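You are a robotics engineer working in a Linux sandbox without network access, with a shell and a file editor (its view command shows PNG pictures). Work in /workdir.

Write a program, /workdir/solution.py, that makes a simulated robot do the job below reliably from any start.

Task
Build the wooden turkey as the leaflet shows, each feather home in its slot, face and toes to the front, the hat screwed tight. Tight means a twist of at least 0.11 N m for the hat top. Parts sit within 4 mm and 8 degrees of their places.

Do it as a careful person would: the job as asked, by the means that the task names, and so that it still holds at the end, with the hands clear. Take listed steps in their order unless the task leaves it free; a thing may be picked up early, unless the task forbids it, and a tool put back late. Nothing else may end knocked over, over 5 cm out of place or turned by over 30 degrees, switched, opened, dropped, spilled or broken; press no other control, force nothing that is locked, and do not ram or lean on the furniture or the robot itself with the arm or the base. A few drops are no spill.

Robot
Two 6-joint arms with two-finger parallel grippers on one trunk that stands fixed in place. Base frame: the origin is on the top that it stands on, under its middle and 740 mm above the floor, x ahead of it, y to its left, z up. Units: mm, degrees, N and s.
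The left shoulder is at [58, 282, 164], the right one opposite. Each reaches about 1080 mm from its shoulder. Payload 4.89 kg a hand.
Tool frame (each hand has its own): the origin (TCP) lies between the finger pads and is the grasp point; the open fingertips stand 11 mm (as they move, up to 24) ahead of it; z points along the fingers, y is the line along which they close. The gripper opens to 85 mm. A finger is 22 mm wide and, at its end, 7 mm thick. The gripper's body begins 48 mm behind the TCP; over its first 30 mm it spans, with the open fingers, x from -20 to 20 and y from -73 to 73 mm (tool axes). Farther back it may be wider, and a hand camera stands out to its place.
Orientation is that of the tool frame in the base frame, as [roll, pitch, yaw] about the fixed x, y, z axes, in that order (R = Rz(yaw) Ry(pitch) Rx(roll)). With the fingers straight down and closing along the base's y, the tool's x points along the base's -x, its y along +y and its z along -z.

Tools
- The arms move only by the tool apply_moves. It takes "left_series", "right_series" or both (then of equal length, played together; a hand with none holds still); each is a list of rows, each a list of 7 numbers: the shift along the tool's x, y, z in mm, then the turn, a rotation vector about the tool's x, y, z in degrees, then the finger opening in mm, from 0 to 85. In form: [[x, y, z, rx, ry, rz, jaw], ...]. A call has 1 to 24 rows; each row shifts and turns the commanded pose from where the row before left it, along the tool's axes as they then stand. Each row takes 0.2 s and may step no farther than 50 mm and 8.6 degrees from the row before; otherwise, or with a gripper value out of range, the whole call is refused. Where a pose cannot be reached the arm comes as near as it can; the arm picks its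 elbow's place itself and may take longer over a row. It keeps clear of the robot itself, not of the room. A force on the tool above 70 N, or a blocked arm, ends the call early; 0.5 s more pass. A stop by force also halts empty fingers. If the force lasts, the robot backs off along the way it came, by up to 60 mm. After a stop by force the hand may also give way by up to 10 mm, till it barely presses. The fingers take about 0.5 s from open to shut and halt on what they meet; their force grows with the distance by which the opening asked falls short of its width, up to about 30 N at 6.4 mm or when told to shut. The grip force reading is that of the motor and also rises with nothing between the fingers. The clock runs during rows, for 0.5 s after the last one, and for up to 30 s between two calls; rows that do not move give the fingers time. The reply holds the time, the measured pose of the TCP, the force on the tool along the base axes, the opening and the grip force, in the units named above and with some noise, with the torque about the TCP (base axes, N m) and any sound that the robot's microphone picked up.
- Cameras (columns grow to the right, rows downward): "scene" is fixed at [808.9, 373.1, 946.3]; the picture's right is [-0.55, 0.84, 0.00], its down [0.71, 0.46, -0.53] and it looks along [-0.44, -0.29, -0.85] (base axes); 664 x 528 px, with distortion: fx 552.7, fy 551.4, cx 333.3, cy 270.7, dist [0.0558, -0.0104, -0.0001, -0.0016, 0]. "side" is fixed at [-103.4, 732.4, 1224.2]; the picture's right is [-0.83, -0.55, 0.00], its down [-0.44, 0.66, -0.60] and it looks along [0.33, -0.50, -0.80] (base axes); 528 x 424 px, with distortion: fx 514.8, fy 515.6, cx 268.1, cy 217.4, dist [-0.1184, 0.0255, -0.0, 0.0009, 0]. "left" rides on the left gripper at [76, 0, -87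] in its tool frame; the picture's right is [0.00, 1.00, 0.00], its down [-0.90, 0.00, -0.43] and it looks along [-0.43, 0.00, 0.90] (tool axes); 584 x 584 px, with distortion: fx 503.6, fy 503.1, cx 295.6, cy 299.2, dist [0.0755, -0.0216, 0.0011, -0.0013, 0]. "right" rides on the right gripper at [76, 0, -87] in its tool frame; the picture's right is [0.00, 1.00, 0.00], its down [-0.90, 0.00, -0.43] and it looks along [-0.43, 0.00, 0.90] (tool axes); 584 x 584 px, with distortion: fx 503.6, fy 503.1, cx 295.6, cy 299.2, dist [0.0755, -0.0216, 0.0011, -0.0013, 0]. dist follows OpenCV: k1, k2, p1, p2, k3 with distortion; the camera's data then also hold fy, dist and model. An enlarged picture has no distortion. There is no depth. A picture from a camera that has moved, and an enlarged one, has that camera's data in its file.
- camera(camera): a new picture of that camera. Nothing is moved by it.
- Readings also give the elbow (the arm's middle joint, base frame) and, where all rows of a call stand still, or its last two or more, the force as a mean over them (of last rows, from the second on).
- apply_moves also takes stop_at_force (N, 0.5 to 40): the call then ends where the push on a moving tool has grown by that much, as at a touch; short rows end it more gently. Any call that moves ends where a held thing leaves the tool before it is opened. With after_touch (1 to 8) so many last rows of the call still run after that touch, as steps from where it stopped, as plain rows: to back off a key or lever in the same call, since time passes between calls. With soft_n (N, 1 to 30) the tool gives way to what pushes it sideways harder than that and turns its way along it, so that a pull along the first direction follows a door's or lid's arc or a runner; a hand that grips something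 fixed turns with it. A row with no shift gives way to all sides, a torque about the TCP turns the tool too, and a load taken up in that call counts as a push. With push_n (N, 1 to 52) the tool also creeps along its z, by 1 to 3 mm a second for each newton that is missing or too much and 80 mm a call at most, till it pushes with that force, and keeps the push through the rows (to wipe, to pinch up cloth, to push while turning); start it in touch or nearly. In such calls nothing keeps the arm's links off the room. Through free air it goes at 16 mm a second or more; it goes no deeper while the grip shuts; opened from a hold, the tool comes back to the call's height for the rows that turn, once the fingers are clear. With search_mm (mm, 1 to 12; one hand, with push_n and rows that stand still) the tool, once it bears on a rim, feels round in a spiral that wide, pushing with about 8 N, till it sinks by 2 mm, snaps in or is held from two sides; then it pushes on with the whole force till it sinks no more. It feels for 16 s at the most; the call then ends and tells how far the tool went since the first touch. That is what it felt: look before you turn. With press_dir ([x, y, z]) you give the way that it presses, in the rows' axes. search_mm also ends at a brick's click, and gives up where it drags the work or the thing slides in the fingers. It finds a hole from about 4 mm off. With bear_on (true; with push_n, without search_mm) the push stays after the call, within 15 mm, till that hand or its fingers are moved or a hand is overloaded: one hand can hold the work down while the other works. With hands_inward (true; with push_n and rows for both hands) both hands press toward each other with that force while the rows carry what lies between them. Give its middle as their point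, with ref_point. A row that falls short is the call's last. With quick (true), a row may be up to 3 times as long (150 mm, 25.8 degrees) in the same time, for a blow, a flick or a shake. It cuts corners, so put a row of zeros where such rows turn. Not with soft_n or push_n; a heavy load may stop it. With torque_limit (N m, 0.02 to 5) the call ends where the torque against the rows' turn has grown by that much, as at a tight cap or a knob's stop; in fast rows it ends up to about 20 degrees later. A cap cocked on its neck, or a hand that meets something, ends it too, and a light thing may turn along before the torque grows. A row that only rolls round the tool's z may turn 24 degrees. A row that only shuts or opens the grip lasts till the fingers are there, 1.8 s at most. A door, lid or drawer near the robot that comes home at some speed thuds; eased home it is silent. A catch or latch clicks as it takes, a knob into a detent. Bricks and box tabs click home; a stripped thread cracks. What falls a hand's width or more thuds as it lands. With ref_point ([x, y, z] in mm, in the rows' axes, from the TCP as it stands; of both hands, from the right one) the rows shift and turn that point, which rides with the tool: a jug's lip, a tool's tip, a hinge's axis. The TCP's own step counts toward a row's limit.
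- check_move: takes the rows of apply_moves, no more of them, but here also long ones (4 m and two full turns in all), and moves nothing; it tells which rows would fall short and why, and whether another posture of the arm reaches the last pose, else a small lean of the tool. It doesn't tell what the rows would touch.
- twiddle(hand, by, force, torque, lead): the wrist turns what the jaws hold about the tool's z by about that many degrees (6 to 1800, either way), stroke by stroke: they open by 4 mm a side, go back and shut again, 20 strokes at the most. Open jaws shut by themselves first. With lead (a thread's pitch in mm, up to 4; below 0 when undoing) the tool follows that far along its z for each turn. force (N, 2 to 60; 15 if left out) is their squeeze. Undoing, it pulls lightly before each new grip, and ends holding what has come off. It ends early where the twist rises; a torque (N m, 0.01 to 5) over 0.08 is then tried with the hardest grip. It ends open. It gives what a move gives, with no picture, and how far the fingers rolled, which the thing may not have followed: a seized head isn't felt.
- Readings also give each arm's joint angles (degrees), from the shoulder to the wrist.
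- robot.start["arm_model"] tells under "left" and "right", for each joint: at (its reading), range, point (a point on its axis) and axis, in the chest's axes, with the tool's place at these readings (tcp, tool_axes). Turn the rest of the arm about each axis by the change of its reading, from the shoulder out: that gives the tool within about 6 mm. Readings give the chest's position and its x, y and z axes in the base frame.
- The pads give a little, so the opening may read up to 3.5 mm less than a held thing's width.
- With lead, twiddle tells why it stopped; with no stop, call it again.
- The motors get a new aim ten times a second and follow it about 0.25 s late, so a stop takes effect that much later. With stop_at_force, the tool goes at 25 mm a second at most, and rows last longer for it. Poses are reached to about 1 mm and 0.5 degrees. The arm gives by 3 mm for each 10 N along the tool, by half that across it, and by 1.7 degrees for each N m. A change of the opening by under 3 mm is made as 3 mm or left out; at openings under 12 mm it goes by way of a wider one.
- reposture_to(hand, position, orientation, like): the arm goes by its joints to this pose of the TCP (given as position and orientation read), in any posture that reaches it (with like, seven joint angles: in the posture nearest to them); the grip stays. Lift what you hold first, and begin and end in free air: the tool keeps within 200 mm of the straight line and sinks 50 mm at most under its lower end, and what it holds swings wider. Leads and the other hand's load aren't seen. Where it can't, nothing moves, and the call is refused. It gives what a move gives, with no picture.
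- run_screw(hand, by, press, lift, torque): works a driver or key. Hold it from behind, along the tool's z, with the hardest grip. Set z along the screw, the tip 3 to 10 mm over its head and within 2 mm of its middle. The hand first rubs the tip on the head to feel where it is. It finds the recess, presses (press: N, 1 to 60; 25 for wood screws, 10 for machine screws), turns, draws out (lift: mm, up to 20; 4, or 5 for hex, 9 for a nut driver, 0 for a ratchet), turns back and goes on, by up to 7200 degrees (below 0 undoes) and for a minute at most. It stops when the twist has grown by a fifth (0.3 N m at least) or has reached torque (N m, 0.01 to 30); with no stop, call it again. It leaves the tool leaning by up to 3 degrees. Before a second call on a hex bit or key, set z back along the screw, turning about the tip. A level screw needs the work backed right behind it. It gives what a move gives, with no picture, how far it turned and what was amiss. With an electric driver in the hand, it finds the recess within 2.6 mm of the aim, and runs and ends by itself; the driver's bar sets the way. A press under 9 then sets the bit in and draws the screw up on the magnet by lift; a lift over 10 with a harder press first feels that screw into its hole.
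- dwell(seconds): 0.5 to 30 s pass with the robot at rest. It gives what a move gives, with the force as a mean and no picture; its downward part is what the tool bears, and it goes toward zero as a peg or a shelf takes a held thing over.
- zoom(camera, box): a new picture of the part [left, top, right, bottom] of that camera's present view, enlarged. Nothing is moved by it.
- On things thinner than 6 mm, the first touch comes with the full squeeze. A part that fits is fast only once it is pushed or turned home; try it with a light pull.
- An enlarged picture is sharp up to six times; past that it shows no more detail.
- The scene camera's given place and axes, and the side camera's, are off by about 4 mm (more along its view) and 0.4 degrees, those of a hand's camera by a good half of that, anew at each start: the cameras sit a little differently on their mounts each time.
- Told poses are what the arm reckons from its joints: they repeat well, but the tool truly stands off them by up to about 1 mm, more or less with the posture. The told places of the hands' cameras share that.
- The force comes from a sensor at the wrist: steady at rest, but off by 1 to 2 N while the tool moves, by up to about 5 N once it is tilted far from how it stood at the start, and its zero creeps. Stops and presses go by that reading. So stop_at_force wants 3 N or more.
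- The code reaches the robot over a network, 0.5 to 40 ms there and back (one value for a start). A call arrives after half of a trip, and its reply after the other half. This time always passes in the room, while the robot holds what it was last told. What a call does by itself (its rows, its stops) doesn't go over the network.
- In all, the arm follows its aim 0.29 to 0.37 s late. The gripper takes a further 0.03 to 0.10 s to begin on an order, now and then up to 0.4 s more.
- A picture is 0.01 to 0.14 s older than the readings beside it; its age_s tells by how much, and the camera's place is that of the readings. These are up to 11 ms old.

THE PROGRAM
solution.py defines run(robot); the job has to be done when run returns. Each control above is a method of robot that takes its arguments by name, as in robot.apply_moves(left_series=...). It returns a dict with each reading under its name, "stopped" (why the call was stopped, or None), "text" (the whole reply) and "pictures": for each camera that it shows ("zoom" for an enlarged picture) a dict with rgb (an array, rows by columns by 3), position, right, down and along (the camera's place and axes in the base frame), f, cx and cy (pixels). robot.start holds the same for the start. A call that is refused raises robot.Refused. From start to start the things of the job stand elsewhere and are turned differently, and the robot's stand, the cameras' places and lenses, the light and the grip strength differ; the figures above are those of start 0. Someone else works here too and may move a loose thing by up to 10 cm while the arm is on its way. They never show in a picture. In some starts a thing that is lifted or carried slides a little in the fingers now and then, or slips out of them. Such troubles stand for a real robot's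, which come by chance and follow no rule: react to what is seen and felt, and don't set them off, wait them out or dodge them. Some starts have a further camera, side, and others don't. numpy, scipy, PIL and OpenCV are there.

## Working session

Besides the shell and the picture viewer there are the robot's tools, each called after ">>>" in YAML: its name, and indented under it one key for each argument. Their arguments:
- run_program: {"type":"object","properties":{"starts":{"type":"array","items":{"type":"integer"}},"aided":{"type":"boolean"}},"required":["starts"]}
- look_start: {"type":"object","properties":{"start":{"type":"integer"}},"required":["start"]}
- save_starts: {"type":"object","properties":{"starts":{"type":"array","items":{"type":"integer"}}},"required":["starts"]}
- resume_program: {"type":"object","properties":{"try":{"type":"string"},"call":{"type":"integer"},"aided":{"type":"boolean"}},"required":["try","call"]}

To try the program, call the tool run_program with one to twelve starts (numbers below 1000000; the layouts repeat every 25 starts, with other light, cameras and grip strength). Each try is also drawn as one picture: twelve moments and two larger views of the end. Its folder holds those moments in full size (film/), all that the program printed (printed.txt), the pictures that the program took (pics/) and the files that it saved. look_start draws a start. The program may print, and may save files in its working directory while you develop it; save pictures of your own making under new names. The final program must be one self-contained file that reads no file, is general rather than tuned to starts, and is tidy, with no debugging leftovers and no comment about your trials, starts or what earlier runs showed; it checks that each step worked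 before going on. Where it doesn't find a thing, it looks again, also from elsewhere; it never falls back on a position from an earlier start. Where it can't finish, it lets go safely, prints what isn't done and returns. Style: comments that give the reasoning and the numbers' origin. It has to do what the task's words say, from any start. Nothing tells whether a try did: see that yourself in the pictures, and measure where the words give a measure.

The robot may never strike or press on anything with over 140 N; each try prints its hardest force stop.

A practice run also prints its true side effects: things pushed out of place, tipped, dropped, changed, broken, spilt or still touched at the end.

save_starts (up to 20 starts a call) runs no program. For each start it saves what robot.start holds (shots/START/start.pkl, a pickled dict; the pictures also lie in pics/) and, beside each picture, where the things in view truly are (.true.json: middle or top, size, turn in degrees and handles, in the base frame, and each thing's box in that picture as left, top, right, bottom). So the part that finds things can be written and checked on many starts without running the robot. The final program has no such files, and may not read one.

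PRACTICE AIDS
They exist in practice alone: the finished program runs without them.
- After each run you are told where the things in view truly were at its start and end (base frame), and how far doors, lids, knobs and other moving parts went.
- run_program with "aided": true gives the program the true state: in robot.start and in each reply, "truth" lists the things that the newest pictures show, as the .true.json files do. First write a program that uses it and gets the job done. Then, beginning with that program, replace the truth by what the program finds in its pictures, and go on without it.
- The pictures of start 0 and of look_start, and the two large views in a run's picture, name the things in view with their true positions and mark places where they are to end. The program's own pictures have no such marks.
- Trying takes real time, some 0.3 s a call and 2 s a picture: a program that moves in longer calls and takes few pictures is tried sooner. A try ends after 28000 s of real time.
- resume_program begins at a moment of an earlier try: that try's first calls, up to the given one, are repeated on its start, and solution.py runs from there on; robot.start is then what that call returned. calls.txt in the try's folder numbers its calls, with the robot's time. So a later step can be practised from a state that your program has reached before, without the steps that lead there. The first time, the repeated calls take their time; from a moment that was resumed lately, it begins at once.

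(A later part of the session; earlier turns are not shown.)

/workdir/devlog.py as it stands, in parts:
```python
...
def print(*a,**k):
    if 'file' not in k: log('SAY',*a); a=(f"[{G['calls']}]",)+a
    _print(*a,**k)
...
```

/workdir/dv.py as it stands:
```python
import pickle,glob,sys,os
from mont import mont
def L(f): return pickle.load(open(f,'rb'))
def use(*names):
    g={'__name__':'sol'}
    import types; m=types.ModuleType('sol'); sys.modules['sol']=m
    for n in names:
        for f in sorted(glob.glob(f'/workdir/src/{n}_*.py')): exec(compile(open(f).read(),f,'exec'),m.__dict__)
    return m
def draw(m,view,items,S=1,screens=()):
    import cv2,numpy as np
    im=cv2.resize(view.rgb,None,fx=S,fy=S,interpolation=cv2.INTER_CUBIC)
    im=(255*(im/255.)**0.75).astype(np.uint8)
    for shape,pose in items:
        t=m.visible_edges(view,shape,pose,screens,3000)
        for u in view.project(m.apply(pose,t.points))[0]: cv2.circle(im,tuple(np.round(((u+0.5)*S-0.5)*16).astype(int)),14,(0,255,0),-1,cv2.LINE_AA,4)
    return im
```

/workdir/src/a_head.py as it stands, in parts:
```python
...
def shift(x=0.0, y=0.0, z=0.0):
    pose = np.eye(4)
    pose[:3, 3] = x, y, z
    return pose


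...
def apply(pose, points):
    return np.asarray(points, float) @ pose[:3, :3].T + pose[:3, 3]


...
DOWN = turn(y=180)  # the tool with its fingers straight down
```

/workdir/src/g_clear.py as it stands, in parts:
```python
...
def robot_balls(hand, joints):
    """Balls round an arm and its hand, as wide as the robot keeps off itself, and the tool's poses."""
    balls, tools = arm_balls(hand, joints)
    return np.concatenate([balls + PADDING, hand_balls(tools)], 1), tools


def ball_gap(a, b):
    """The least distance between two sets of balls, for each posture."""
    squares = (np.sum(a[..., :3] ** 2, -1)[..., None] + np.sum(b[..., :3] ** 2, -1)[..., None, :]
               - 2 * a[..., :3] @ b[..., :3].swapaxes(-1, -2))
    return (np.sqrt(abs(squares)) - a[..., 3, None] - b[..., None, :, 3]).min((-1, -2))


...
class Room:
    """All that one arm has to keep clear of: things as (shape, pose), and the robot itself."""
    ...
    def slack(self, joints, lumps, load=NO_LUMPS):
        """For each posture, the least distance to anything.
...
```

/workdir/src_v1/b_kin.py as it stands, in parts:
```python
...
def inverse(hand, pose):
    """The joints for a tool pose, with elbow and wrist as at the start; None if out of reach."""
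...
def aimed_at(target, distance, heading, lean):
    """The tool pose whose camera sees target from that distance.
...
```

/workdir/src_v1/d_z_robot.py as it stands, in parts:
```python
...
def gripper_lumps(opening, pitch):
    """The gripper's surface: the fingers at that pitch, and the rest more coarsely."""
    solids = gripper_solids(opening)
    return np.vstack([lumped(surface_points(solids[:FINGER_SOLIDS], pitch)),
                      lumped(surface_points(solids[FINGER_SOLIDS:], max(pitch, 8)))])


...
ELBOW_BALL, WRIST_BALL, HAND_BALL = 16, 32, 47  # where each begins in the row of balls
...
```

```bash
cd /workdir && cat src/g_clear.py src/h_rig.py src/i_scene.py
```

```text
# ---------------------------------------------------------------- keeping clear

FAR = 30.0  # distances are not reckoned beyond this
ON_THE_WAY = 16.0  # kept free between places: the arm lags and so cuts corners
AT_WORK = 1.5  # kept free on the slow, straight way to a grip or a seat
LEVERS = np.radians([750, 750, 550, 350, 350, 150])  # mm of the hand for a degree of each joint
CHAIRS = (Shape([block((700, 1200), (-900, 900), (-50, 250))], pitch=500.0), np.eye(4))
# An idle arm stands upright with its hand high, turned to wherever it is out of the way.
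PARKED = [np.array([heading, lean, 50.0 - lean, 90.0, 90.0, 0.0])
          for lean in (-5.0, -25.0) for heading in (0, -25, 25, -50, 50, -75, 75, -100, 100)]


def robot_balls(hand, joints):
    """Balls round an arm and its hand, as wide as the robot keeps off itself, and the tool's poses."""
    balls, tools = arm_balls(hand, joints)
    return np.concatenate([balls + PADDING, hand_balls(tools)], 1), tools


def ball_gap(a, b):
    """The least distance between two sets of balls, for each posture."""
    squares = (np.sum(a[..., :3] ** 2, -1)[..., None] + np.sum(b[..., :3] ** 2, -1)[..., None, :]
               - 2 * a[..., :3] @ b[..., :3].swapaxes(-1, -2))
    return (np.sqrt(abs(squares)) - a[..., 3, None] - b[..., None, :, 3]).min((-1, -2))


@lru_cache(None)
def shape_lumps(shape):
    return lumped(surface_points(shape.corners, 8.0))


class Room:
    """All that one arm has to keep clear of: things as (shape, pose), and the robot itself."""

    def __init__(self, hand, obstacles, idle_joints=None):
        self.hand = hand
        self.shapes, poses = zip(CHAIRS, *obstacles)
        self.backs = np.array([inv(pose) for pose in poses])
        self.lows, self.highs = (np.array([getattr(shape, end) for shape in self.shapes])[:, None]
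                                 for end in ("low", "high"))
        self.fixed = np.vstack([MAST, PEDESTALS[other(hand)]])
        if idle_joints is not None:
            self.fixed = np.vstack([self.fixed, robot_balls(other(hand), idle_joints)[0][0]])

    def slack(self, joints, lumps, load=NO_LUMPS):
        """For each posture, the least distance to anything.

        lumps are the gripper's surface and load the held thing's, both in the tool frame."""
        balls, tools = robot_balls(self.hand, joints)
        lumps = np.vstack([load, lumps])
        middles = lumps.mean(1)
        bounds = with_radii(placed(tools, middles), np.linalg.norm(lumps - middles[:, None], axis=2).max(1))
        balls = np.concatenate([balls, bounds[:, :len(load)]], 1)
        own = [ball_gap(balls, self.fixed), ball_gap(balls[:, WRIST_BALL - 5:], PEDESTALS[self.hand]),
               ball_gap(balls[:, WRIST_BALL + 5:], balls[:, :ELBOW_BALL]),
               ball_gap(balls[:, HAND_BALL:], balls[:, ELBOW_BALL:WRIST_BALL])]
        links = balls[:, :HAND_BALL] - PADDING + [0, 0, 0, 5]
        lowest = (tools[:, 2, :3] @ lumps.reshape(-1, 3).T).min(1) + tools[:, 2, 3]
        # The fingertips may come right down to the table.
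        slack = np.min([lowest + AT_WORK, (links[..., 2] - links[..., 3]).min(1), np.min(own, 0) - SELF_MARGIN], 0)
        slack = np.minimum(slack, np.minimum(wrist_ahead(joints) - LEAST_AHEAD, FAR))
        # Only what comes near a thing's bounding box is looked at closely.
        bounds = np.concatenate([bounds, links], 1)
        local = placed(self.backs, bounds[..., :3].reshape(-1, 3))
        boxed = np.linalg.norm(local - np.clip(local, self.lows, self.highs), axis=2) - bounds[..., 3].ravel()
        boxed = boxed.reshape(-1, *bounds.shape[:2])
        for index in np.argsort(boxed.min((1, 2))):
            shape, back = self.shapes[index], self.backs[index]
            posture, ball = np.nonzero(boxed[index] < slack[:, None])
            if len(ball):
                near = bounds[posture, ball]
                distance = shape.distance(apply(back, near[:, :3])) - near[:, 3]
                fine = (ball < len(lumps)) & (distance < slack[posture])
                poses = back @ tools[posture[fine]]
                points = lumps[ball[fine]] @ poses[:, :3, :3].swapaxes(1, 2) + poses[:, None, :3, 3]
                distance[fine] = shape.distance(points).min(1)
                np.minimum.at(slack, posture, distance)
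        return slack


def travel(change):
    """Roughly how far the hand goes for a change of the joints."""
    return np.linalg.norm(change * LEVERS, axis=-1)


def route(room, start, goal, lumps, load):
    """Postures from start to goal with free ways between them, or None.

    It is the shortest way over a growing set of way points; only the legs of the way that is
    shortest so far are checked."""
    ends = np.array([start, goal])
    at_ends = room.slack(ends, lumps, load)
    if at_ends[1] < 0:
        return None

    def is_free(postures):
        # Near an end that lies in a tight place, the margin grows from what it is there.
        need = (at_ends - 1 + 0.1 * travel(postures[:, None] - ends)).min(1)
        return room.slack(postures, lumps, load) >= np.minimum(need, ON_THE_WAY)

    def leg_is_free(a, b):
        postures = np.linspace(a, b, 2 + int(travel(b - a) / 14))
        return all(is_free(postures[first::4]).all() for first in (2, 0, 1, 3) if first < len(postures))

    tools = forward(room.hand, ends)[1]
    fresh = [inverse(room.hand, shift(z=up) @ tool) for tool in tools for up in (50, 110, 200, 320)]
    fresh += [inverse(room.hand, tool @ shift(z=-back)) for tool in tools for back in (60, 140)]
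    fresh = [posture for posture in fresh if posture is not None]
    nodes, known, dice = ends, {}, np.random.default_rng(0)
    for spread in (8, 15, 25, 35):
        fresh += [np.r_[a[0], b[1:]] for a in ends for b in (*ends, PARKED[0], (a + PARKED[0]) / 2)]
        fresh += list(start + np.outer(dice.uniform(-0.1, 1.1, 30), goal - start)
                      + dice.normal([0, -0.6, -0.4, 0, 0, 0], 1, (30, 6)) * spread)
        fresh = np.unique(np.clip(fresh, JOINT_LOW, JOINT_HIGH), axis=0)
        nodes, fresh = np.vstack([nodes, fresh[is_free(fresh)]]), []
        costs = travel(nodes[:, None] - nodes) + 60  # each halt costs some time
        for (a, b), free in known.items():
            costs[a, b] = costs[a, b] if free else 0
        for _ in range(120):
            before = dijkstra(costs, indices=1, return_predecessors=True)[1]
            way = [0]
            while before[way[-1]] >= 0:
                way.append(before[way[-1]])
            if way == [0]:
                break
            for a, b in zip(way, way[1:]):
                if (a, b) not in known:
                    known[a, b] = known[b, a] = leg_is_free(nodes[a], nodes[b])
                if not known[a, b]:
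                    costs[a, b] = costs[b, a] = 0
                    break
            else:
                return nodes[way]
    return None


# ---------------------------------------------------------------- the robot

ROW_SHIFT, ROW_TURN = 46.0, 8.2  # a little under what one row may step
TOUCH = 5.0  # N; above the force reading's error in motion, and too little to shift the stand
PUSH = 8.0  # N; enough for the friction in a seat; the stand slides from about 11 N sideways
OPEN = 85


class Setback(Exception):
    """A step went wrong; the job may still be done by looking again and trying anew."""


class Arm:
    def __init__(self, hand, reply):
        self.hand = hand
        self.read(reply)
        self.aim = self.pose  # the commanded pose, from which the next rows start
        self.jaw = OPEN  # the commanded opening
        self.lens = np.eye(4)  # from the camera's told pose to its true one
        self.camera = None  # a picture's pose in the tool frame, and its f, cx and cy
        self.load = None  # the thing in the fingers
        self.load_width = 0.0
        self.tries = 0  # how often it has tried to put in its load
        self.unsure = False  # the load may not sit in the fingers as it was last measured
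        self.way_out = None  # in a tight place: the direction out of it, and a pose that is clear

    def read(self, reply):
        self.pose = shift(*reply[f"{self.hand}_position"])
        self.pose[:3, :3] = Rotation.from_euler("xyz", reply[f"{self.hand}_orientation"], degrees=True).as_matrix()
        self.joints = np.delete(reply[f"{self.hand}_joint angles"], 2)
        self.width = reply[f"{self.hand}_grip_width"]
        self.force = np.array(reply[f"{self.hand}_contact_force"])
        self.twist = -np.dot(reply[f"{self.hand}_torque"], self.pose[:3, 2])  # against a roll about z

    @property
    def balls(self):
        return robot_balls(self.hand, self.joints)[0][0]

    @property
    def opening(self):
        return int(np.clip(round(self.width), 0, OPEN))


def straight(a, b, row_shift=ROW_SHIFT, row_turn=ROW_TURN):
    """The poses of the rows on the straight way from a to b."""
    step = step_between(a, b)
    count = math.ceil(max(np.linalg.norm(step[:3]) / row_shift, np.linalg.norm(step[3:]) / row_turn, 1))
    return [a @ stepped(step * (row + 1) / count) for row in range(count)]


def by_joints(hand, a, b):
    """The poses of the rows that turn all joints evenly from posture a to posture b."""
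    fine = forward(hand, np.linspace(a, b, 200))[1]
    moves = np.linalg.norm(np.diff(fine[:, :3, 3], axis=0), axis=1) / ROW_SHIFT
    turns = np.degrees(np.diff(fine[:, :3, :3], axis=0).reshape(-1, 9))
    done = np.r_[0, np.cumsum(np.maximum(moves, np.linalg.norm(turns, axis=1) / math.sqrt(2) / ROW_TURN) + 1e-6)]
    shares = np.interp(np.linspace(0, done[-1], math.ceil(done[-1]) + 1), done, np.linspace(0, 1, 200))
    return list(forward(hand, a + np.outer(shares[1:], b - a))[1])


class Rig:
    """The robot's controls, in terms of poses and views."""

    def __init__(self, robot):
        self.robot = robot
        self.arms = {hand: Arm(hand, robot.start) for hand in HANDS}
        self.whites = {hand: np.log(np.full(3, 170.0)) for hand in HANDS}

    def call(self, control, **arguments):
        try:
            reply = getattr(self.robot, control)(**arguments)
        except self.robot.Refused as refusal:
            raise Setback(f"{control} was refused: {refusal}") from None
        if "left_position" in reply:
            for arm in self.arms.values():
                arm.read(reply)
        return reply

    def follow(self, arm, poses, **options):
        """Moves through the poses, one row each. Returns why it stopped early, or None."""
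        rows = [[*map(float, step_between(a, b)), float(arm.jaw)] for a, b in zip([arm.aim, *poses], poses)]
        for first in range(0, len(rows), 24):
            reply = self.call("apply_moves", **{f"{arm.hand}_series": rows[first:first + 24]}, **options)
            if reply["stopped"]:
                arm.aim = arm.pose
                return reply["stopped"]
        arm.aim = poses[-1]
        return None

    def move(self, arm, poses):
        """Moves through free air, and makes sure that the hand got there."""
        stopped = self.follow(arm, [*poses, poses[-1]])
        distance, angle = gap(arm.aim, arm.pose)
        # Poses are reached to about 1 mm; what is more was left over from a touch or a push.
        if distance > 1.2 or angle > 0.8:
            arm.aim = arm.pose
        if stopped or distance > 15 or angle > 5:
            raise Setback(f"the {arm.hand} arm did not get through: {stopped or 'it fell short'}")

    def glide(self, arm, pose, row_shift=20.0):
        self.move(arm, straight(arm.aim, pose, row_shift, 5.0))

    def feel(self, arm, pose, force=TOUCH):
        """Goes straight toward a pose till it touches something. Returns how far short it ended."""
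        self.follow(arm, straight(arm.aim, pose, 5.0, 2.0), stop_at_force=force)
        return gap(arm.pose, pose)[0]

    def find_hole(self, arm, out):
        """Feels round for the hole whose rim the held thing bears on; out is the way out of that hole."""
        # Pressing along a tilted tool instead of along the hole would drag the stand.
        press = [float(value) for value in -out @ arm.aim[:3, :3]]
        self.follow(arm, [arm.aim] * 2, push_n=PUSH, search_mm=3, press_dir=press)
        arm.aim = arm.pose

    def set_jaw(self, arm, opening):
        arm.jaw = int(np.clip(opening, 0, OPEN))
        self.follow(arm, [arm.aim])

    def twiddle(self, arm, by, torque, lead):
        self.call("twiddle", hand=arm.hand, by=by, torque=torque, lead=lead)
        arm.aim, arm.jaw = arm.pose, arm.opening

    def holds_twist(self, arm, torque):
        """Grips what is between the open fingers, and tells whether it bears that twist at rest."""
        opening = arm.jaw
        self.set_jaw(arm, 0)
        self.follow(arm, [arm.aim] * 2)
        before = arm.twist
        # A tight hat takes up about 0.1 N m for each degree.
        for _ in range(5):
            self.follow(arm, [arm.aim @ turn(z=1.0)] * 3)
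            if arm.twist - before > torque:
                break
        holds = arm.twist - before > torque
        self.set_jaw(arm, opening)
        return holds

    def calibrate(self, arm):
        """Finds where the hand's camera truly sits, from the outline of the open finger pads."""
        picture = self.call("camera", camera=arm.hand)["pictures"][arm.hand]
        view = View(picture)
        arm.camera = inv(arm.pose) @ view.pose, view.f, view.centre
        close = self.look(arm, apply(arm.pose, np.vstack(pad_solids(OPEN))), masked=False)
        pads = fit_pose(Shape(pad_solids(arm.width), pitch=1.0), arm.pose, [view, close],
                        [2, 2, 2, 0.1, 0.1, 0.1], reach=3, finest=0.15)
        if pads.match > 0.25:
            arm.lens = inv(view.pose) @ arm.pose @ inv(pads.pose) @ view.pose

    def look(self, arm, points=None, masked=True):
        """A view from the hand: the whole picture, or an enlarged one that holds the points."""
        if points is None:
            view = View(self.call("camera", camera=arm.hand)["pictures"][arm.hand])
        else:
            mount, f, centre = arm.camera
            local = apply(inv(arm.pose @ mount), points)
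            pixels = f * local[:, :2] / np.maximum(local[:, 2:], 20) + centre
            # A sixth of the picture is as sharp as it gets.
            size = int(np.clip(np.ptp(pixels, axis=0).max() + 24, 98, 2 * centre.min() - 30))
            corner = np.clip((pixels.min(0) + pixels.max(0) - size) / 2, 0, 2 * centre.min() - 30 - size).astype(int)
            box = [*map(int, corner), *map(int, corner + size)]
            view = View(self.call("zoom", camera=arm.hand, box=box)["pictures"]["zoom"])
        view.pose = view.pose @ arm.lens
        if masked:
            idle = self.arms[other(arm.hand)]
            balls = [MAST, *PEDESTALS.values(), arm_balls(idle.hand, idle.joints)[0][0], hand_balls(idle.pose[None])[0],
                     arm_balls(arm.hand, arm.joints)[0][0, :WRIST_BALL + 5]]
            fingers = gripper_solids(arm.opening)[:FINGER_SOLIDS]
            view.note_robot(np.vstack(balls), [apply(arm.pose, solid) for solid in fingers])
        if points is None:
            view.note_white(self.whites[arm.hand])
            self.whites[arm.hand] = view.white
        else:
            view.white = self.whites[arm.hand]
        return view


# ---------------------------------------------------------------- where things are

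FOUND = 0.2  # a search's least score, edges times colours
SURE = 0.33  # from this score on, no second look is needed
STEADY = 0.42  # a thing that has slid along one of its sides may score nearly this at its old place
GONE = 0.1  # under this score, a thing is not where it was
NUDGE = 130.0  # someone may move a thing by 100 mm


@dataclass(eq=False)
class Thing:
    kind: Kind
    local: np.ndarray = None  # its pose in its carrier's frame; None while it is lost
    carrier: object = None  # a rack, the stand or an arm; None stands for the table
    built: str = None  # the name of its seat, once it sits in the turkey
    missing: bool = False  # it is not where it was last seen, or has not been seen yet

    @property
    def pose(self):
        return self.local if self.carrier is None else self.carrier.pose @ self.local

    @property
    def base(self):
        """The thing on the table that it moves with."""
        return self.carrier.base if isinstance(self.carrier, Thing) else self

    @property
    def middle(self):
        return apply(self.pose, self.kind.shape.middle)

    @property
    def corners(self):
        return apply(self.pose, np.vstack(self.kind.shape.corners))

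    @property
    def out(self):
        """The way in which it can be lifted."""
        return self.pose[:3, 2] if self.carrier else Z

    def put(self, pose, carrier=None):
        self.carrier, self.missing = carrier, False
        self.local = pose if carrier is None else inv(carrier.pose) @ pose


class Scene:
    """The things on the table, as last seen."""

    def __init__(self):
        self.stand, self.cards = Thing(STAND), [Thing(COLOUR_CARD), Thing(LEAFLET)]
        self.racks = [Thing(LONG_RACK), Thing(SHORT_RACK)]
        self.parts = {kind: Thing(kind) for kind in (FEET, BODY, WINGS, HEAD, BRIM, HAT, COLLAR)}
        self.feathers = [Thing(kind, shift(*place, RACK_FLOOR), rack) for rack in self.racks
                         for kind, place in zip(FAN[rack.kind], RACK_PLACES[rack.kind])]
        # Large things come first: once found, they keep their colours from being taken for small ones.
        self.loose = [self.stand, *self.racks, *self.cards, *self.parts.values()]
        self.things = self.loose + self.feathers
        self.votes = {}  # for each feather, how much it has looked like each colour
        self.region = TABLE
        self.dice = np.random.default_rng(0)
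        for thing in self.loose:
            thing.missing = True

    def known(self, but=()):
        return [thing for thing in self.things if thing.base.local is not None and thing not in but]

    def obstacles(self, but=()):
        return [(thing.kind.bulk or thing.kind.shape, thing.pose) for thing in self.known(but)]

    def screens(self, but=()):
        return [(thing.kind.shape, thing.pose) for thing in self.known(but)]

    def riders(self, thing):
        return [rider for rider in self.things if rider.carrier is thing]

    def whole(self, thing):
        """The shape of a thing with all that it carries."""
        solids = [apply(rider.local, solid) for rider in self.riders(thing) for solid in rider.kind.shape.corners]
        return Shape(thing.kind.shape.corners + solids, thing.kind.shape.marks, 4.0) if solids else thing.kind.shape

    def search(self, thing, views, region, rests=(np.eye(4),), most=4):
        region = np.clip(region, *self.region)
        but = [thing, *self.riders(thing)]
        screens = self.screens(but) + [(card.kind.bulk, card.pose) for card in self.known(but) if card in self.cards]
        return search(thing.kind, self.whole(thing), views, screens, region, rests, most)

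    def scored(self, thing, fit, views):
        """The fit with a match that takes in the colours; shade from the hand makes these the weaker sign."""
        screens, total, count = self.screens([thing]), 0.0, 0.15
        for view, (colour, points) in product(views, thing.kind.patches):
            places = apply(fit.pose, points)
            seen = view.sees(places, screens)
            total += np.mean(likeness(view.tints(view.project(places)[0]), colour) * seen)
            count += seen.mean()
        return replace(fit, match=fit.match * fit.count / (fit.count + 15) * math.sqrt(total / count))

    def refit(self, thing, pose, views):
        """Fits a thing on the table at about that pose."""
        shape, screens = thing.kind.shape, self.screens([thing])
        pose = settled(shape, pose)
        fit = fit_on_table(shape, pose, views, screens, 3.0)
        if fit.match < 0.6:
            slid = slide_onto_edges(shape, pose, views, screens, 12.0)
            fit = best_of([fit, fit_on_table(shape, slid, views, screens, 3.0)])
        if thing.kind.period == 1 and pose[2, 2] > 0.99:  # a round thing shows no turn
            fit.pose[:3, :3] = thing.pose[:3, :3]
        return self.scored(thing, fit, views)

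    def follow(self, thing, views):
        """Updates a thing on the table, also if it has been moved. Tells whether the views show it."""
        fit = self.refit(thing, thing.pose, views)
        if fit.match < STEADY:
            moved = self.search(thing, views, thing.middle[:2] + [[-NUDGE], [NUDGE]], [rest_of(thing.pose)])
            moved = self.refit(thing, moved.pose, views) if moved.match > FOUND else moved
            fit = moved if moved.match > 1.15 * fit.match else fit
        if fit.match > FOUND:
            thing.put(settled(thing.kind.shape, fit.pose))
        return fit.match > FOUND

    def shows_well(self, thing, view):
        """Whether most of a thing lies open to the view, and at least 40 pixels wide."""
        return (view.sees(apply(thing.pose, thing.kind.patches[0][1]), self.screens([thing])).mean() > 0.7
                and view.f * thing.kind.shape.radius > 20 * view.project(thing.middle)[1])

    def strays(self, view, but):
        """The things on the table that the view should show plainly, and does not."""
        return [thing for thing in self.known([*but, *self.cards])
                if thing.carrier is None and not thing.missing and self.shows_well(thing, view)
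                and self.refit(thing, thing.pose, [view]).match < GONE]

    def in_seat(self, thing, starts, views):
        """The best fit of a thing that sits in a hole or on the post, at one of the poses starts."""
        screens = self.screens([thing])
        fits = [fit_pose(thing.kind.shape, start, views, [0.7, 0.7, 3, 1.5, 1.5, 4], screens) for start in starts]
        return best_of(self.scored(thing, fit, views) for fit in fits)

    def sort_feathers(self, rack, views):
        """Shares out the colours that a rack holds among its feathers, by how these have looked."""
        feathers = self.riders(rack)
        if not feathers:
            return
        kinds = [feather.kind for feather in feathers]
        for feather in feathers:
            points = apply(feather.pose, feather.kind.patches[0][1])
            votes = self.votes.setdefault(feather, dict.fromkeys(COLOURS, 0.0))
            for view in views:
                pixels, depths = view.project(points)
                weight = view.sees(points, self.screens([feather])) * view.f / depths
                for colour in votes:
                    votes[colour] += likeness(view.tints(pixels), colour) @ weight
        table = np.array([[self.votes[feather][kind.colour] for kind in kinds] for feather in feathers])
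        for row, column in zip(*linear_sum_assignment(table / (table.sum(1, keepdims=True) + 1), maximize=True)):
            feathers[row].kind = kinds[column]


def rest_of(pose):
    """How a thing lies, without its place on the table."""
    return shift(-pose[0, 3], -pose[1, 3]) @ pose


def settled(shape, pose):
    """The pose without the little lean and lift that a fit leaves."""
    if pose[2, 2] > 0.999:
        pose = on_table(*pose[:2, 3], yaw_of(pose))
    return shift(z=-apply(pose, np.vstack(shape.corners))[:, 2].min()) @ pose
```

```bash
cd /workdir && cat src/j_plan.py src/k_job.py; cat devlog.py t21.py
```

```text
# ---------------------------------------------------------------- choosing grips

HOVER = 100.0  # from this far above its grip, a thing is in the middle of the hand's picture
LET_GO = 6  # by this much the fingers open to let go of a thing in its seat
STAND_OFF = 50.0  # from this far, the camera sees a seat past the thing that is to go there


@dataclass(eq=False)
class Grip:
    tool: np.ndarray  # the tool's pose in the thing's frame
    width: float
    cost: float


def grips_at(point, width, past, yaws, cost=0.0, tilts=range(-180, 180, 15)):
    """Grips from the top, turned by yaws and then tilted about the line along which the fingers close.

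    The fingertips reach past the point by so many mm."""
    return [Grip(shift(*point) @ turn(z=yaw) @ turn(y=tilt) @ DOWN @ shift(z=past - finger_reach(width)),
                 width, cost + (tilt / 42) ** 2) for yaw in yaws for tilt in tilts]


@lru_cache(None)
def grips_of(kind):
    if kind in FEATHERS:
        width, _, top = kind.shape.high
        # With the short grip, the gripper's knuckles stay above the row of feathers behind.
        # A grip by the edges leaves more ways for the wrist, but does not set the faces straight.
        return (grips_at((0, 0, top - 14), 8, 14, (0, 180)) + grips_at((0, 0, top - 6), 8, 6, (0, 180), 0.5, (0,))
                + grips_at((0, 0, QUILL + 0.71 * (top - QUILL)), 2 * width, 6, (90, 270), 3.0))
    all_round = range(0, 360, 30)
    return {
        # Heel and inner toes give three points of contact; the sides give only two.
        FEET: grips_at((0, -12, 6), 56.5, 5, (0, 180)) + grips_at((0, -29, 6), 57.5, 5, (90, 270), 0.5),
        BODY: grips_at((0, 0, 28), 58, 10, all_round),
        WINGS: grips_at((0, 0, 44), 28, 7, (0, 180)) + grips_at((0, 0, 38), 78, 10, (90, 270), 2.0),
        COLLAR: grips_at((0, 0, 9), 32, 7, all_round),
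        # The fingers keep away from the beak and the eyes.
        HEAD: grips_at((0, 0, 18), 42, 8, (65, 90, 115, 245, 270, 295))
        + grips_at((0, 0, 18), 42, 8, (45, 135, 225, 315), 3.0),
        BRIM: grips_at((0, 0, 5), 52, 3.5, all_round),
        HAT: grips_at((0, 0, 8), 32, 4, all_round)}[kind]


def grips_on(thing):
    """The grips that come from above and close sideways, lifted as far as the table asks."""
    pose, grips = thing.pose, []
    for grip in grips_of(thing.kind):
        tool = pose @ grip.tool
        if abs(tool[2, 1]) < 0.3 and tool[2, 2] < -0.45:
            lift = max(0.0, 0.8 - apply(tool, np.vstack(pad_solids(grip.width)))[:, 2].min())
            lean = math.degrees(math.acos(min(-tool[2, 2], 1)))
            grips.append(replace(grip, tool=inv(pose) @ shift(z=lift) @ tool, cost=grip.cost + (lean / 42) ** 2))
    return grips


@dataclass(eq=False)
class Seat:
    """A place for a thing, which goes in by sinking along the z of pose."""
    kind: Kind
    carrier: Thing  # None stands for the table
    pose: np.ndarray  # of the thing when it is home, in the carrier's frame
    rims: tuple = (0.0,)  # how far out of home it may catch on its way in, the farthest first
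    spare: float = 0.0  # how far out of home it may be let go
    name: str = None  # only the turkey's seats have one

    @property
    def entry(self):
        return self.rims[0]

    @property
    def screwed(self):
        return self.name is not None and self.kind is HAT

    def turns(self):
        """The ways in which the thing fits this seat."""
        return [replace(self, pose=self.pose @ turn(z=yaw)) for yaw in range(0, 360, max(self.kind.period, 30))]

    def at(self, height):
        return self.carrier.pose @ self.pose @ shift(z=height) if self.carrier else shift(z=height) @ self.pose

    @property
    def out(self):
        return (self.at(1) - self.at(0))[:3, 3]

    def height_of(self, pose):
        return (pose - self.at(0))[:3, 3] @ self.out


def turkey(stand):
    """The leaflet's steps in their order; each is a list of seats."""
    steps = []
    for rack, row in ((LONG_RACK, BACK_ROW), (SHORT_RACK, FRONT_ROW)):
        kinds = FAN[rack]
        angles = 18 * (np.arange(len(kinds)) - (len(kinds) - 1) / 2)
        # From the outside in, so that the camera has room on the inner side.
        steps.append([Seat(kinds[index], stand, slot_pose(row, angles[index]) @ shift(z=-SLOT_DEPTH), (SLOT_DEPTH,),
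                           name=f"{kinds[index].name} in slot {index + 1}")
                      for index in np.argsort(-abs(angles), kind="stable")])
    height = BASE_TOP
    for kind, hole, rise in ((FEET, 0, 10), (BODY, 0, 56), (WINGS, 40, 8), (COLLAR, 0, 14), (HEAD, 0, 36),
                             (BRIM, 0, 8), (HAT, 0, 0)):
        rims = tuple(top - height for top in (STUD_TOP, SHOULDER_TOP) if top > height)
        # The gripper's palm cannot follow far down the post. A part may slide the rest of its way
        # once the post is 12 mm up its hole.
        spare = 0.0 if kind is HAT else rims[-1] - 12
        steps.append([Seat(kind, stand, shift(0, POST_Y, height - hole), rims, spare, kind.name)])
        height += rise
    return steps


@dataclass(eq=False)
class Plan:
    arm: Arm
    thing: Thing
    grip: Grip
    seat: Seat
    cost: float
    opening: int = OPEN  # on the way to the grip


def postures_for(hand, poses):
    postures = [inverse(hand, pose) for pose in poses]
    return None if any(posture is None for posture in postures) else np.array(postures)


def strain(postures):
    """A cost for postures near the joints' ends, where a small correction may not be possible."""
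    return np.sum(np.maximum(0, 1 - np.minimum(postures - JOINT_LOW, JOINT_HIGH - postures).min(0) / 12) ** 2) * 4


def way_to_grip(thing, grip):
    """Tool poses from the grip out to where the hand hovers."""
    tool = thing.pose @ grip.tool
    return [shift(*height * thing.out) @ tool for height in np.linspace(0, HOVER, 11)]


def heights_to(seat):
    """How far out of its home a thing is on its way there: finely where it may be let go."""
    top = seat.entry + STAND_OFF
    return np.r_[np.arange(top, seat.spare + 3, -8), np.linspace(seat.spare, 0, 1 + math.ceil(seat.spare / 4))]


def postures_at(hand, seat, tool):
    """The postures in and before a seat, with the tool so in the thing's frame; None if there are none."""
    poses = [seat.at(height) @ tool for height in (seat.spare, seat.entry + STAND_OFF)]
    postures = postures_for(hand, poses) if poses[0][2, 2] < -0.15 else None
    # For screwing, the tool has to stand upright, and the wrist needs room for strokes of 130 degrees.
    if postures is not None and seat.screwed and (poses[0][2, 2] > -0.998 or abs(postures[0, 5]) > 70):
        return None
    return postures


class Planner:
    """Finds out which arm can take a thing to a seat, and how.

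    Costs are blurred by up to whim, so that a new try need not repeat one that went wrong."""

    def __init__(self, scene, arms, whim=0.0):
        self.scene, self.arms = scene, arms
        self.luck = lru_cache(None)(lambda *key: whim * scene.dice.random())
        self.room = lru_cache(None)(lambda hand, *but: Room(hand, scene.obstacles(but)))
        self.parked = {}
        for hand in HANDS:
            free = self.room(hand).slack(PARKED, gripper_lumps(OPEN, 12)) > 5
            self.parked[hand] = robot_balls(hand, np.array(PARKED)[free])[0]

    def slack(self, room, poses, *openings):
        """The slack at each pose of a way, with the other arm parked where it hinders least."""
        postures = [inverse(room.hand, pose) for pose in poses]
        postures = np.array(list(takewhile(lambda posture: posture is not None, postures)))
        slack = np.full(len(poses), -np.inf)
        if len(postures):
            balls = robot_balls(room.hand, postures[[0, -1]])[0].reshape(-1, 4)
            apart = ball_gap(balls, self.parked[other(room.hand)]).max(initial=-1) - SELF_MARGIN
            slack[:len(postures)] = np.min([room.slack(postures, gripper_lumps(opening, 4)) for opening in openings],
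                                           0, initial=apart)
        return slack

    def opening_for(self, hand, thing, grip):
        """The opening with which the fingers get to the grip, and their slack; None if none does."""
        poses = way_to_grip(thing, grip)
        for extra in (20, 12, 7):
            opening = min(round(grip.width + extra), OPEN)
            if all(self.slack(self.room(hand), some, opening).min() >= AT_WORK for some in (poses[:1], poses)):
                return opening, self.slack(self.room(hand, thing), poses[1:4], opening).min()
        return None

    def release_height(self, hand, thing, tool, width, seat, least=AT_WORK):
        """How near home the gripper can bring the thing, and its slack so far; None if not near enough."""
        heights, room = heights_to(seat), self.room(hand, thing)
        openings = round(width), min(round(width + LET_GO), OPEN)
        poses = [seat.at(height) @ tool for height in heights]
        last = np.argmax(heights <= seat.spare)
        if self.slack(room, poses[last:last + 1], *openings)[0] < least:
            return None
        slack = np.minimum.accumulate(self.slack(room, poses, *openings))
        return (heights[max(np.sum(slack >= AT_WORK) - 1, last)], slack[last]) if slack[last] >= least else None

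    def best(self, things, seats):
        """The cheapest plan that takes one of the things to one of the seats, or None."""
        plans = []
        for thing in things:
            for grip, arm in product(grips_on(thing), self.arms):
                pick = postures_for(arm.hand, way_to_grip(thing, grip)[::10])
                for seat in seats if pick is not None else ():
                    place = postures_at(arm.hand, seat, grip.tool)
                    if place is not None:
                        way = travel(pick[1] - arm.joints) + travel(place[1] - pick[1])
                        cost = grip.cost + strain(pick) + strain(place) + way / 2000 + self.luck(arm) + self.luck(grip)
                        plans.append(Plan(arm, thing, grip, seat, cost))
        good, openings = [], {}
        for plan in sorted(plans, key=lambda plan: plan.cost):
            if len(good) > 7 or any(plan.cost > earlier.cost for earlier in good):
                break
            hand, grip = plan.arm.hand, plan.grip
            if (hand, grip) not in openings:
                openings[hand, grip] = self.opening_for(hand, plan.thing, grip)
            opening = openings[hand, grip]
            release = opening and self.release_height(hand, plan.thing, grip.tool, grip.width, plan.seat)
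            if release:
                plan.opening = opening[0]
                plan.cost += min(release[0] / 20, 1) + 2 / opening[1] + 1 / release[1]
                good.append(plan)
        return min(good, key=lambda plan: plan.cost, default=None)

    def seat_for_load(self, arm, seats):
        """The nearest of the seats that the thing in the hand can go to as it is held, or None."""
        tool, options = inv(arm.load.local), []
        for seat in seats:
            place = postures_at(arm.hand, seat, tool)
            if place is not None:
                options.append((strain(place) + travel(place[1] - arm.joints) / 2000 + self.luck(seat), seat))
        for _, seat in sorted(options, key=lambda option: option[0]):
            if self.release_height(arm.hand, arm.load, tool, arm.load_width, seat, least=0.0):
                return seat
        return None

    def stops_for(self, thing, rest=np.eye(4)):
        """Places at which a thing can wait, each with its turns: free rack holes, or spots on the table."""
        scene = self.scene
        if thing.kind in FEATHERS:
            holes = [Seat(thing.kind, rack, shift(*place, RACK_FLOOR), (RACK_TOP - RACK_FLOOR,))
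                     for rack in scene.racks for place in RACK_PLACES[rack.kind]]
            return [hole.turns() for hole in holes if all(
                gap(hole.pose, rider.local)[0] > 15 for rider in scene.riders(hole.carrier) if rider is not thing)]
        spots = table_grid(scene.region + [[90], [-90]], 35, 10).reshape(-1, 3)
        room = np.min([shape.distance(apply(inv(pose), spots)) for shape, pose in scene.obstacles([thing])]
                      + [off_robot(spots)], 0)
        # Best is a roomy spot that both arms reach well.
        merit = np.minimum(room, 110) - np.linalg.norm(spots[:, :2] - (380, 0), axis=1) / 8
        stops = []
        while len(stops) < 6 and np.any(room > thing.kind.shape.radius + 25):
            spot = spots[np.argmax(np.where(room > thing.kind.shape.radius + 25, merit, -np.inf))]
            room[np.linalg.norm(spots - spot, axis=1) < 130] = 0
            stops.append([Seat(thing.kind, None, on_table(*spot[:2], yaw) @ rest) for yaw in range(0, 360, 45)])
        return stops

    def by_way_of(self, thing, seats):
        """A plan that sets a thing down where it can be taken on to one of the seats, or None."""
        for stop in self.stops_for(thing):
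            useful = [seat for seat in stop if self.best([Thing(thing.kind, seat.pose, seat.carrier)], seats)]
            plan = self.best([thing], useful)
            if plan:
                return plan
        # A part that stands on its head is first laid on its side.
        for rest in thing.kind.rests if thing.pose[2, 2] < -0.5 else ():
            for stop in self.stops_for(thing, rest) if abs(rest[2, 2]) < 0.5 else ():
                plan = self.best([thing], stop)
                if plan:
                    return plan
        return None


# ---------------------------------------------------------------- getting about and looking

# Camera places and targets that show the left half of the table; the right arm takes their
# mirror images. The hand stays well above the cards, which are the tallest things at 265 mm.
SURVEY = [((400, 250, 640), (230, 280, 0), 0), ((260, 130, 600), (480, 170, 0), 0),
          ((200, 120, 600), (60, 190, 0), -60), ((330, 300, 620), (520, 480, 0), 0),
          ((420, 330, 620), (250, 560, 0), 0)]
ABOVE_ALL = 330.0


def load_lumps(arm):
    return apply(arm.load.local, shape_lumps(arm.load.kind.shape)) if arm.load else NO_LUMPS


class Worker:
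    """Takes the hands about the table, and keeps the scene up to date with their cameras."""

    def __init__(self, robot):
        self.rig, self.scene = Rig(robot), Scene()
        self.arms = list(self.rig.arms.values())
        self.surveys = 0

    def idle(self, arm):
        return self.rig.arms[other(arm.hand)]

    def way(self, arm, goal):
        room = Room(arm.hand, self.scene.obstacles([arm.load]), self.idle(arm).joints)
        lumps = np.vstack([gripper_lumps(opening, 10) for opening in {arm.opening, arm.opening if arm.load else arm.jaw}])
        return route(room, arm.joints, goal, lumps, load_lumps(arm))

    def has_room(self, arm, postures):
        room = Room(arm.hand, self.scene.obstacles([arm.load]))
        return room.slack(postures, gripper_lumps(OPEN, 12), load_lumps(arm)) > 5

    def go(self, arm, way):
        poses = []
        for a, b in zip(way, way[1:]):
            poses += poses[-1:] * 2 + by_joints(arm.hand, a, b)  # it halts at each corner
        self.rig.move(arm, poses)

    def park(self, arm, keep_free):
        """Parks an arm up to 50 mm clear of the balls keep_free. Tells whether that worked."""
        spots = np.array(PARKED)
        gaps = np.minimum(ball_gap(robot_balls(arm.hand, spots)[0], keep_free), 50)
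        free = self.has_room(arm, spots) & (gaps > SELF_MARGIN)
        # An arm that is turned toward the middle is soon in the way again.
        for index in np.lexsort((travel(spots - arm.joints) + 15 * np.maximum(spots[:, 0], 0), -gaps)):
            way = self.way(arm, spots[index]) if free[index] else None
            if way is not None:
                self.go(arm, way)
                return True
        return False

    def travel(self, arm, pose, then=(), sight=np.zeros((0, 4))):
        """Takes a hand to a pose, with the other arm out of the way of that and of the poses then."""
        postures = postures_for(arm.hand, [pose, *then])
        if postures is None:
            raise Setback(f"the {arm.hand} arm cannot reach there")
        idle = self.idle(arm)
        keep_free = np.vstack([*robot_balls(arm.hand, postures)[0], sight])
        for attempt in range(3):
            if attempt == 2:  # the arms may each stand in the other's way
                self.park(arm, robot_balls(idle.hand, np.array([idle.joints, *PARKED[:5]]))[0].reshape(-1, 4))
            passed = robot_balls(arm.hand, np.linspace(arm.joints, postures[0], 6))[0].reshape(-1, 4)
            for needed in [np.vstack([keep_free, passed])] * (attempt > 0) + [keep_free]:
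                if (ball_gap(idle.balls, needed) > 40 and idle.pose[2, 3] > ABOVE_ALL) or self.park(idle, needed):
                    break
            way = self.way(arm, postures[0]) if ball_gap(idle.balls, keep_free) > SELF_MARGIN else None
            if way is not None:
                return self.go(arm, way)
        raise Setback(f"the {arm.hand} arm finds no free way")

    def survey(self):
        """Views of the whole table; a later survey takes them from somewhat other places."""
        views = []
        for arm, (eye, target, heading) in product(self.arms, SURVEY):
            for spread in (min(self.surveys, 2) * 50, 0):
                pose = looking(eye + self.scene.dice.normal(0, spread, 3) * [1, 1, 0], target, heading)
                pose = pose if arm.hand == "left" else MIRROR @ pose @ MIRROR
                posture = inverse(arm.hand, pose)
                if posture is not None and self.has_room(arm, [posture])[0]:
                    self.travel(arm, pose)
                    views.append(self.rig.look(arm))
                    break
        self.surveys += 1
        return views

    def look_down_on(self, point, size, earlier=()):
        """A whole and an enlarged view of a place from above all things, from elsewhere than the earlier views."""
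        eyes = np.array([view.pose[:3, 3] for view in earlier] + [np.full(3, 1e4)])
        screens = [(shape, inv(pose)) for shape, pose in self.scene.screens()
                   if shape.distance(apply(inv(pose), point)) > 30]
        options = []
        for arm, heading, lean in product(self.arms, range(0, 360, 30), (5, 20, 35)):
            pose = aimed_at(point, (ABOVE_ALL + 130 - point[2]) / math.cos(math.radians(lean)), heading, lean)
            posture = inverse(arm.hand, pose)
            if posture is not None:
                eye = apply(pose, CAMERA_AT)
                sight = beads(point + [0, 0, 25], eye, 12, 20)[:-4]
                hidden = sum(shape.hides(apply(back, eye), apply(back, point[None] + [0, 0, 5]))[0]
                             for shape, back in screens)
                own = np.vstack([MAST, arm_balls(arm.hand, posture)[0][0, :WRIST_BALL + 5]])
                hidden += (ball_gap(own, sight) < 0) + 0.5 * bool(arm.load)
                cost = (5 * hidden + 3 * np.exp(-np.linalg.norm(eyes - eye, axis=1) / 120).sum() + lean / 50
                        + travel(posture - arm.joints) / 2000 + strain(posture[None]) + 0.3 * self.scene.dice.random())
                options.append((cost, arm, pose, posture, sight))
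        for _, arm, pose, posture, sight in sorted(options, key=lambda option: option[0]):
            if self.has_room(arm, [posture])[0]:
                self.travel(arm, pose, sight=sight)
                return [self.rig.look(arm), self.rig.look(arm, point + block(*[(-size, size)] * 2, (0, 1)))]
        return []

    def find(self, thing, views, region, rests=(np.eye(4),)):
        """Searches the views for a thing, and adds views of the likeliest places till it is sure."""
        closer = []
        for looks in range(4):
            fit = self.scene.search(thing, views + closer, region, rests, 4 + 2 * looks)
            if fit.match > SURE or fit.pose is None or looks == 3:
                break
            shape = thing.kind.shape
            closer += self.look_down_on(apply(fit.pose, shape.middle), shape.radius + 40, closer[::2])
        if fit.match > FOUND:
            thing.put(settled(thing.kind.shape, fit.pose))
        return fit.match > FOUND

    def look_round(self):
        for arm in self.arms:
            self.rig.glide(arm, shift(z=max(450 - arm.pose[2, 3], 0)) @ arm.aim, ROW_SHIFT)
            self.rig.calibrate(arm)
        views = self.survey()
        self.scene.region = table_bounds(views)
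        for thing in self.scene.loose:
            self.find(thing, views, TABLE)
        for rack in self.scene.racks:
            if not rack.missing:
                self.scene.sort_feathers(rack, views)


# ======== dev logging
import pickle,time as _time,traceback,sys
np.set_printoptions(precision=1,suppress=True,linewidth=200)
G={'n':0,'calls':0,'t':0,'B':None,'cpu':_time.process_time(),'f':open('log.txt','w'),'base':0}
def log(*a): print(f"[{G['calls']} {G['t']:.0f}s]",*a,file=G['f'],flush=True)
_print=print
def print(*a,**k):
    if 'file' not in k: log('SAY',*a); a=(f"[{G['calls']}]",)+a
    _print(*a,**k)
_call=Rig.call
def call(self,control,**kw):
    r=_call(self,control,**kw); G['calls']+=1; G['t']=r.get('time',G['t']); G['last']=r
    if 'left_position' in r:
        ex=[l for l in r['text'].split('\n') if l.strip() and not l.startswith(('left_','right_','chest','time','head','truth')) and 'joints allow' not in l]
        ex=[l.replace('the force on the tool changed by as much as was asked','TOUCH').replace('; the commanded pose is now the measured one','')[:300] for l in ex]
        if ex and control not in('camera','zoom') and not(len(ex)==1 and 'TOUCH' in ex[0]): log('  !',control,' | '.join(ex))
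    if r.get('truth'): G['truth']=r['truth']
    return r
Rig.call=call
def state(B):
    T=B.scene.things
    ref=lambda c: None if c is None else c.hand if isinstance(c,Arm) else T.index(c)
    return dict(things=[(t.kind.name,t.local,ref(t.carrier),t.built,t.missing) for t in T],region=B.scene.region,whites=B.rig.whites,surveys=B.surveys,
      votes={T.index(k):v for k,v in B.scene.votes.items()},
      arms={a.hand:dict(aim=a.aim,jaw=a.jaw,lens=a.lens,camera=a.camera,load=ref(a.load),load_width=a.load_width,tries=a.tries,unsure=a.unsure,way_out=a.way_out) for a in B.arms})
def restore(B,s):
    T=B.scene.things; K={t.kind.name:t.kind for t in T}
    ref=lambda c: None if c is None else B.rig.arms[c] if isinstance(c,str) else T[c]
    for t,(n,l,c,b,m) in zip(T,s['things']): t.kind,t.local,t.carrier,t.built,t.missing=K[n],l,ref(c),b,m
    B.scene.region,B.rig.whites,B.surveys=s['region'],s['whites'],s['surveys']; B.scene.votes={T[k]:v for k,v in s['votes'].items()}
    for a in B.arms:
        a.__dict__.update(s['arms'][a.hand]); a.load=ref(a.load)
_look=Rig.look
def look(self,arm,points=None,masked=True):
    v=_look(self,arm,points,masked); v.n=G['calls']; B=G['B']
    d=dict(rgb=cv2.imencode('.jpg',v.rgb,[1,96])[1],f=v.f,centre=v.centre,pose=v.pose,white=v.white,depth=cv2.imencode('.png',np.clip(v.depth,0,65535).astype(np.uint16))[1],hand=arm.hand,tool=arm.pose,width=arm.width,zoom=points is not None,
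           things=[(t.kind.name,t.pose,'arm' if isinstance(t.carrier,Arm) else t.carrier and t.carrier.kind.name,t.built) for t in B.scene.known()],truth=G.get('truth'),state=state(B))
    pickle.dump(d,open(f'view{v.n:04d}.pkl','wb')); return v
Rig.look=look
def wrap(cls,name,show):
    f=getattr(cls,name)
    def g(self,*a,**k):
        pre=show(self,a,None,True)
        r=f(self,*a,**k); s=show(self,a,r,pre)
        if s: log(s)
        return r
    setattr(cls,name,g)
def P3(T): return f"({T[0,3]:.0f},{T[1,3]:.0f},{T[2,3]:.0f};{yaw_of(T):.0f}"+(f" up{T[2,2]:.2f})" if T[2,2]<.99 else ")")
wrap(Scene,'search',lambda s,a,r,p: None if p is True else f" search {a[0].kind.name} {r.match:.2f} {P3(r.pose) if r.pose is not None else ''} views {len(a[1])}")
_scored=Scene.scored
def scored(self,thing,fit,views):
    r=_scored(self,thing,fit,views); G['score']=f'{fit.match:.2f} n{fit.count:.0f} s{r.match:.2f}'; return r
Scene.scored=scored
_fit_pose=fit_pose
def fit_pose(shape,pose,views,doubt,screens=(),reach=4.0,finest=0.25,frame=None):
    r=_fit_pose(shape,pose,views,doubt,screens,reach,finest,frame)
    c=sys._getframe(1); c=c.f_back if c.f_code.co_name=='<genexpr>' else c
    if c.f_code.co_name in('sight','show'):
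        F=pose if frame is None else frame
        log(f"  {c.f_code.co_name} {'thing' if frame is not None else 'other'} {r.match:.2f} n{r.count:.0f}",step_between(F,r.pose@inv(pose)@F),f'tip {gap(pose,r.pose)[0]:.1f}')
    return r
wrap(Scene,'follow',lambda s,a,r,p: a[0].pose if p is True else f"  follow {a[0].kind.name} {r} {G['score']} {step_between(p,a[0].pose)[[0,1,5]]}")
wrap(Scene,'in_seat',lambda s,a,r,p: None if p is True else f"  in seat {a[0].kind.name} {r.match:.2f} n{r.count:.0f} {step_between(a[1][0],r.pose)}")
wrap(Builder,'show',lambda s,a,r,p: a[0].load.local if p is True else f"  SHOWN {step_between(np.eye(4),a[0].load.local@inv(p))}")
wrap(Builder,'sink',lambda s,a,r,p: None if p is True else f"  sink {a[1].name} to {a[2]:.0f}: {r:.1f}")
wrap(Builder,'look_for',lambda s,a,r,p: log('LOOK FOR',a[0].kind.name) if p is True else f"  looked: missing {a[0].missing} {P3(a[0].pose) if a[0].base.local is not None else ''}")
wrap(Rig,'feel',lambda s,a,r,p: None if p is True else f"  feel short {r:.1f} F {a[0].force}")
wrap(Rig,'holds_twist',lambda s,a,r,p: None if p is True else f"  holds twist {r}")
wrap(Rig,'set_jaw',lambda s,a,r,p: a[0].twist if p is True else f"  jaw {a[1]:.0f} -> {a[0].width} twist before {p:.2f}")
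wrap(Worker,'way',lambda s,a,r,p: _time.process_time() if p is True else (f"  way {a[0].hand} {None if r is None else len(r)} {_time.process_time()-p:.1f}s" if r is None or len(r)>3 else None))
_reach=Builder.reach
def reach(self,plan):
    log('PICK',plan.thing.kind.name,plan.arm.hand,P3(plan.thing.pose),f"for {plan.seat.name} grip cost {plan.grip.cost:.1f} w {plan.grip.width} open {plan.opening} cpu {_time.process_time()-G['cpu']:.0f}"); return _reach(self,plan)
Builder.reach=reach
_advance=Builder.advance
def advance(self,whim):
    pickle.dump(state(self),open(f"state{G['calls']:04d}.pkl",'wb')); return _advance(self,whim)
Builder.advance=advance
_init=Builder.__init__
def init(self,robot):
    _init(self,robot); G['B']=self
    if 'RESUME' in globals():
        restore(self,pickle.loads(RESUME[1])); G['calls']=RESUME[0]
Builder.__init__=init
from vw import *
qa=inverse('left',SHOWING); T=aimed_at(apply(SHOWING,[0,0,40]),270,90,70); qb=inverse('right',T); print(qa,qb,T[:3,3])
print(ball_gap(robot_balls('left',qa)[0][0],robot_balls('right',qb)[0][0]), Room('right',[],qa).slack([qb],gripper_lumps(85,12)), (robot_balls('right',qb)[0][0][HAND_BALL-15:,2]-robot_balls('right',qb)[0][0][HAND_BALL-15:,3]).min())
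print([ (s.min(0).round(),s.max(0).round()) for s in gripper_solids(8)[:4]])
```

```bash
cd /workdir && cat vw.py | head -60; cat > t21.py <<'E'
from vw import *
for S in [(440,110,470),(440,130,470),(440,150,470)]:
  for d in (270,290,310):
    SH=shift(*S)@DOWN
    qa=inverse('left',SH); T=aimed_at(apply(SH,[0,0,40]),d,90,70); qb=inverse('right',T)
    if qb is None: print(S,d,None); continue
    print(S,d,qb.round(),T[:3,3].round(),round(ball_gap(robot_balls('left',qa)[0][0],robot_balls('right',qb)[0][0])), Room('right',[],qa).slack([qb],gripper_lumps(85,12)), (robot_balls('right',qb)[0][0][HAND_BALL-15:,2]-robot_balls('right',qb)[0][0][HAND_BALL-15:,3]).min().round())
E
python3 t21.py
```

```text
from dv import *
m=use(*'abcdefghijkl'); globals().update({k:v for k,v in vars(m).items() if not k.startswith('__')})
np.set_printoptions(precision=2,suppress=True,linewidth=160)
KINDS={k.name:k for k in (STAND,LONG_RACK,SHORT_RACK,LEAFLET,COLOUR_CARD,FEET,BODY,WINGS,COLLAR,HEAD,BRIM,HAT,*FEATHERS)}
def RUN(r): return glob.glob(f'/workdir/runs/{int(r):03d}_*')[0]
def LV(r,n):
    d=L(f'{RUN(r)}/view{int(n):04d}.pkl'); P=d['pose']
    v=View(dict(rgb=cv2.imdecode(d['rgb'],1),f=d['f'],cx=d['centre'][0],cy=d['centre'][1],position=P[:3,3],right=P[:3,0],down=P[:3,1],along=P[:3,2]))
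    v.white=d['white']; dp=cv2.imdecode(d['depth'],-1).astype(np.float32); dp[dp>60000]=np.inf; v.depth=dp; v.d=d; v.n=int(n)
    v.things=[(KINDS[n],p,c,b) for n,p,c,b in d['things']]; return v
def nums(r): return sorted(int(f[-8:-4]) for f in glob.glob(RUN(r)+'/view*.pkl'))
def overlay(v,S=1,on=True):
    it=[(k.shape,p) for k,p,c,b in v.things]
    im=draw(m,v,it if on else [],S,it); im=np.ascontiguousarray(im); cv2.putText(im,str(v.n),(4,22),0,0.7,(255,0,0),2); return im
if __name__=='__main__':
    r=sys.argv[1]; ims=[overlay(LV(r,n.rstrip('-')),1,not n.endswith('-')) for n in sys.argv[2:]]
    n=len(ims); mont(ims,'v/a.png',n if n<4 else 3 if n<7 else 4,None if n<4 else 480 if n<7 else 380,1.0)
(440, 110, 470) 270 [ 13.  -8.  87.  90.  47. -73.] [440. -29. 514.] 29 [21.19] 486.0
(440, 110, 470) 290 [ 10.  -9.  86.  86.  46. -76.] [440. -47. 520.] 47 [30.] 492.0
(440, 110, 470) 310 [  7. -10.  85.  82.  46. -80.] [440. -66. 527.] 66 [30.] 499.0
(440, 130, 470) 270 [ 15.  -7.  86.  93.  47. -69.] [440.  -9. 514.] 29 [21.19] 486.0
(440, 130, 470) 290 [ 13.  -8.  85.  89.  47. -72.] [440. -27. 520.] 47 [30.] 492.0
(440, 130, 470) 310 [ 10.  -9.  85.  85.  46. -76.] [440. -46. 527.] 66 [30.] 499.0
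(440, 150, 470) 270 [ 18.  -5.  85.  96.  48. -66.] [440.  11. 514.] 29 [21.19] 486.0
(440, 150, 470) 290 [ 15.  -7.  85.  93.  47. -69.] [440.  -7. 520.] 47 [30.] 492.0
(440, 150, 470) 310 [ 13.  -8.  84.  89.  47. -72.] [440. -26. 527.] 66 [30.] 499.0
```

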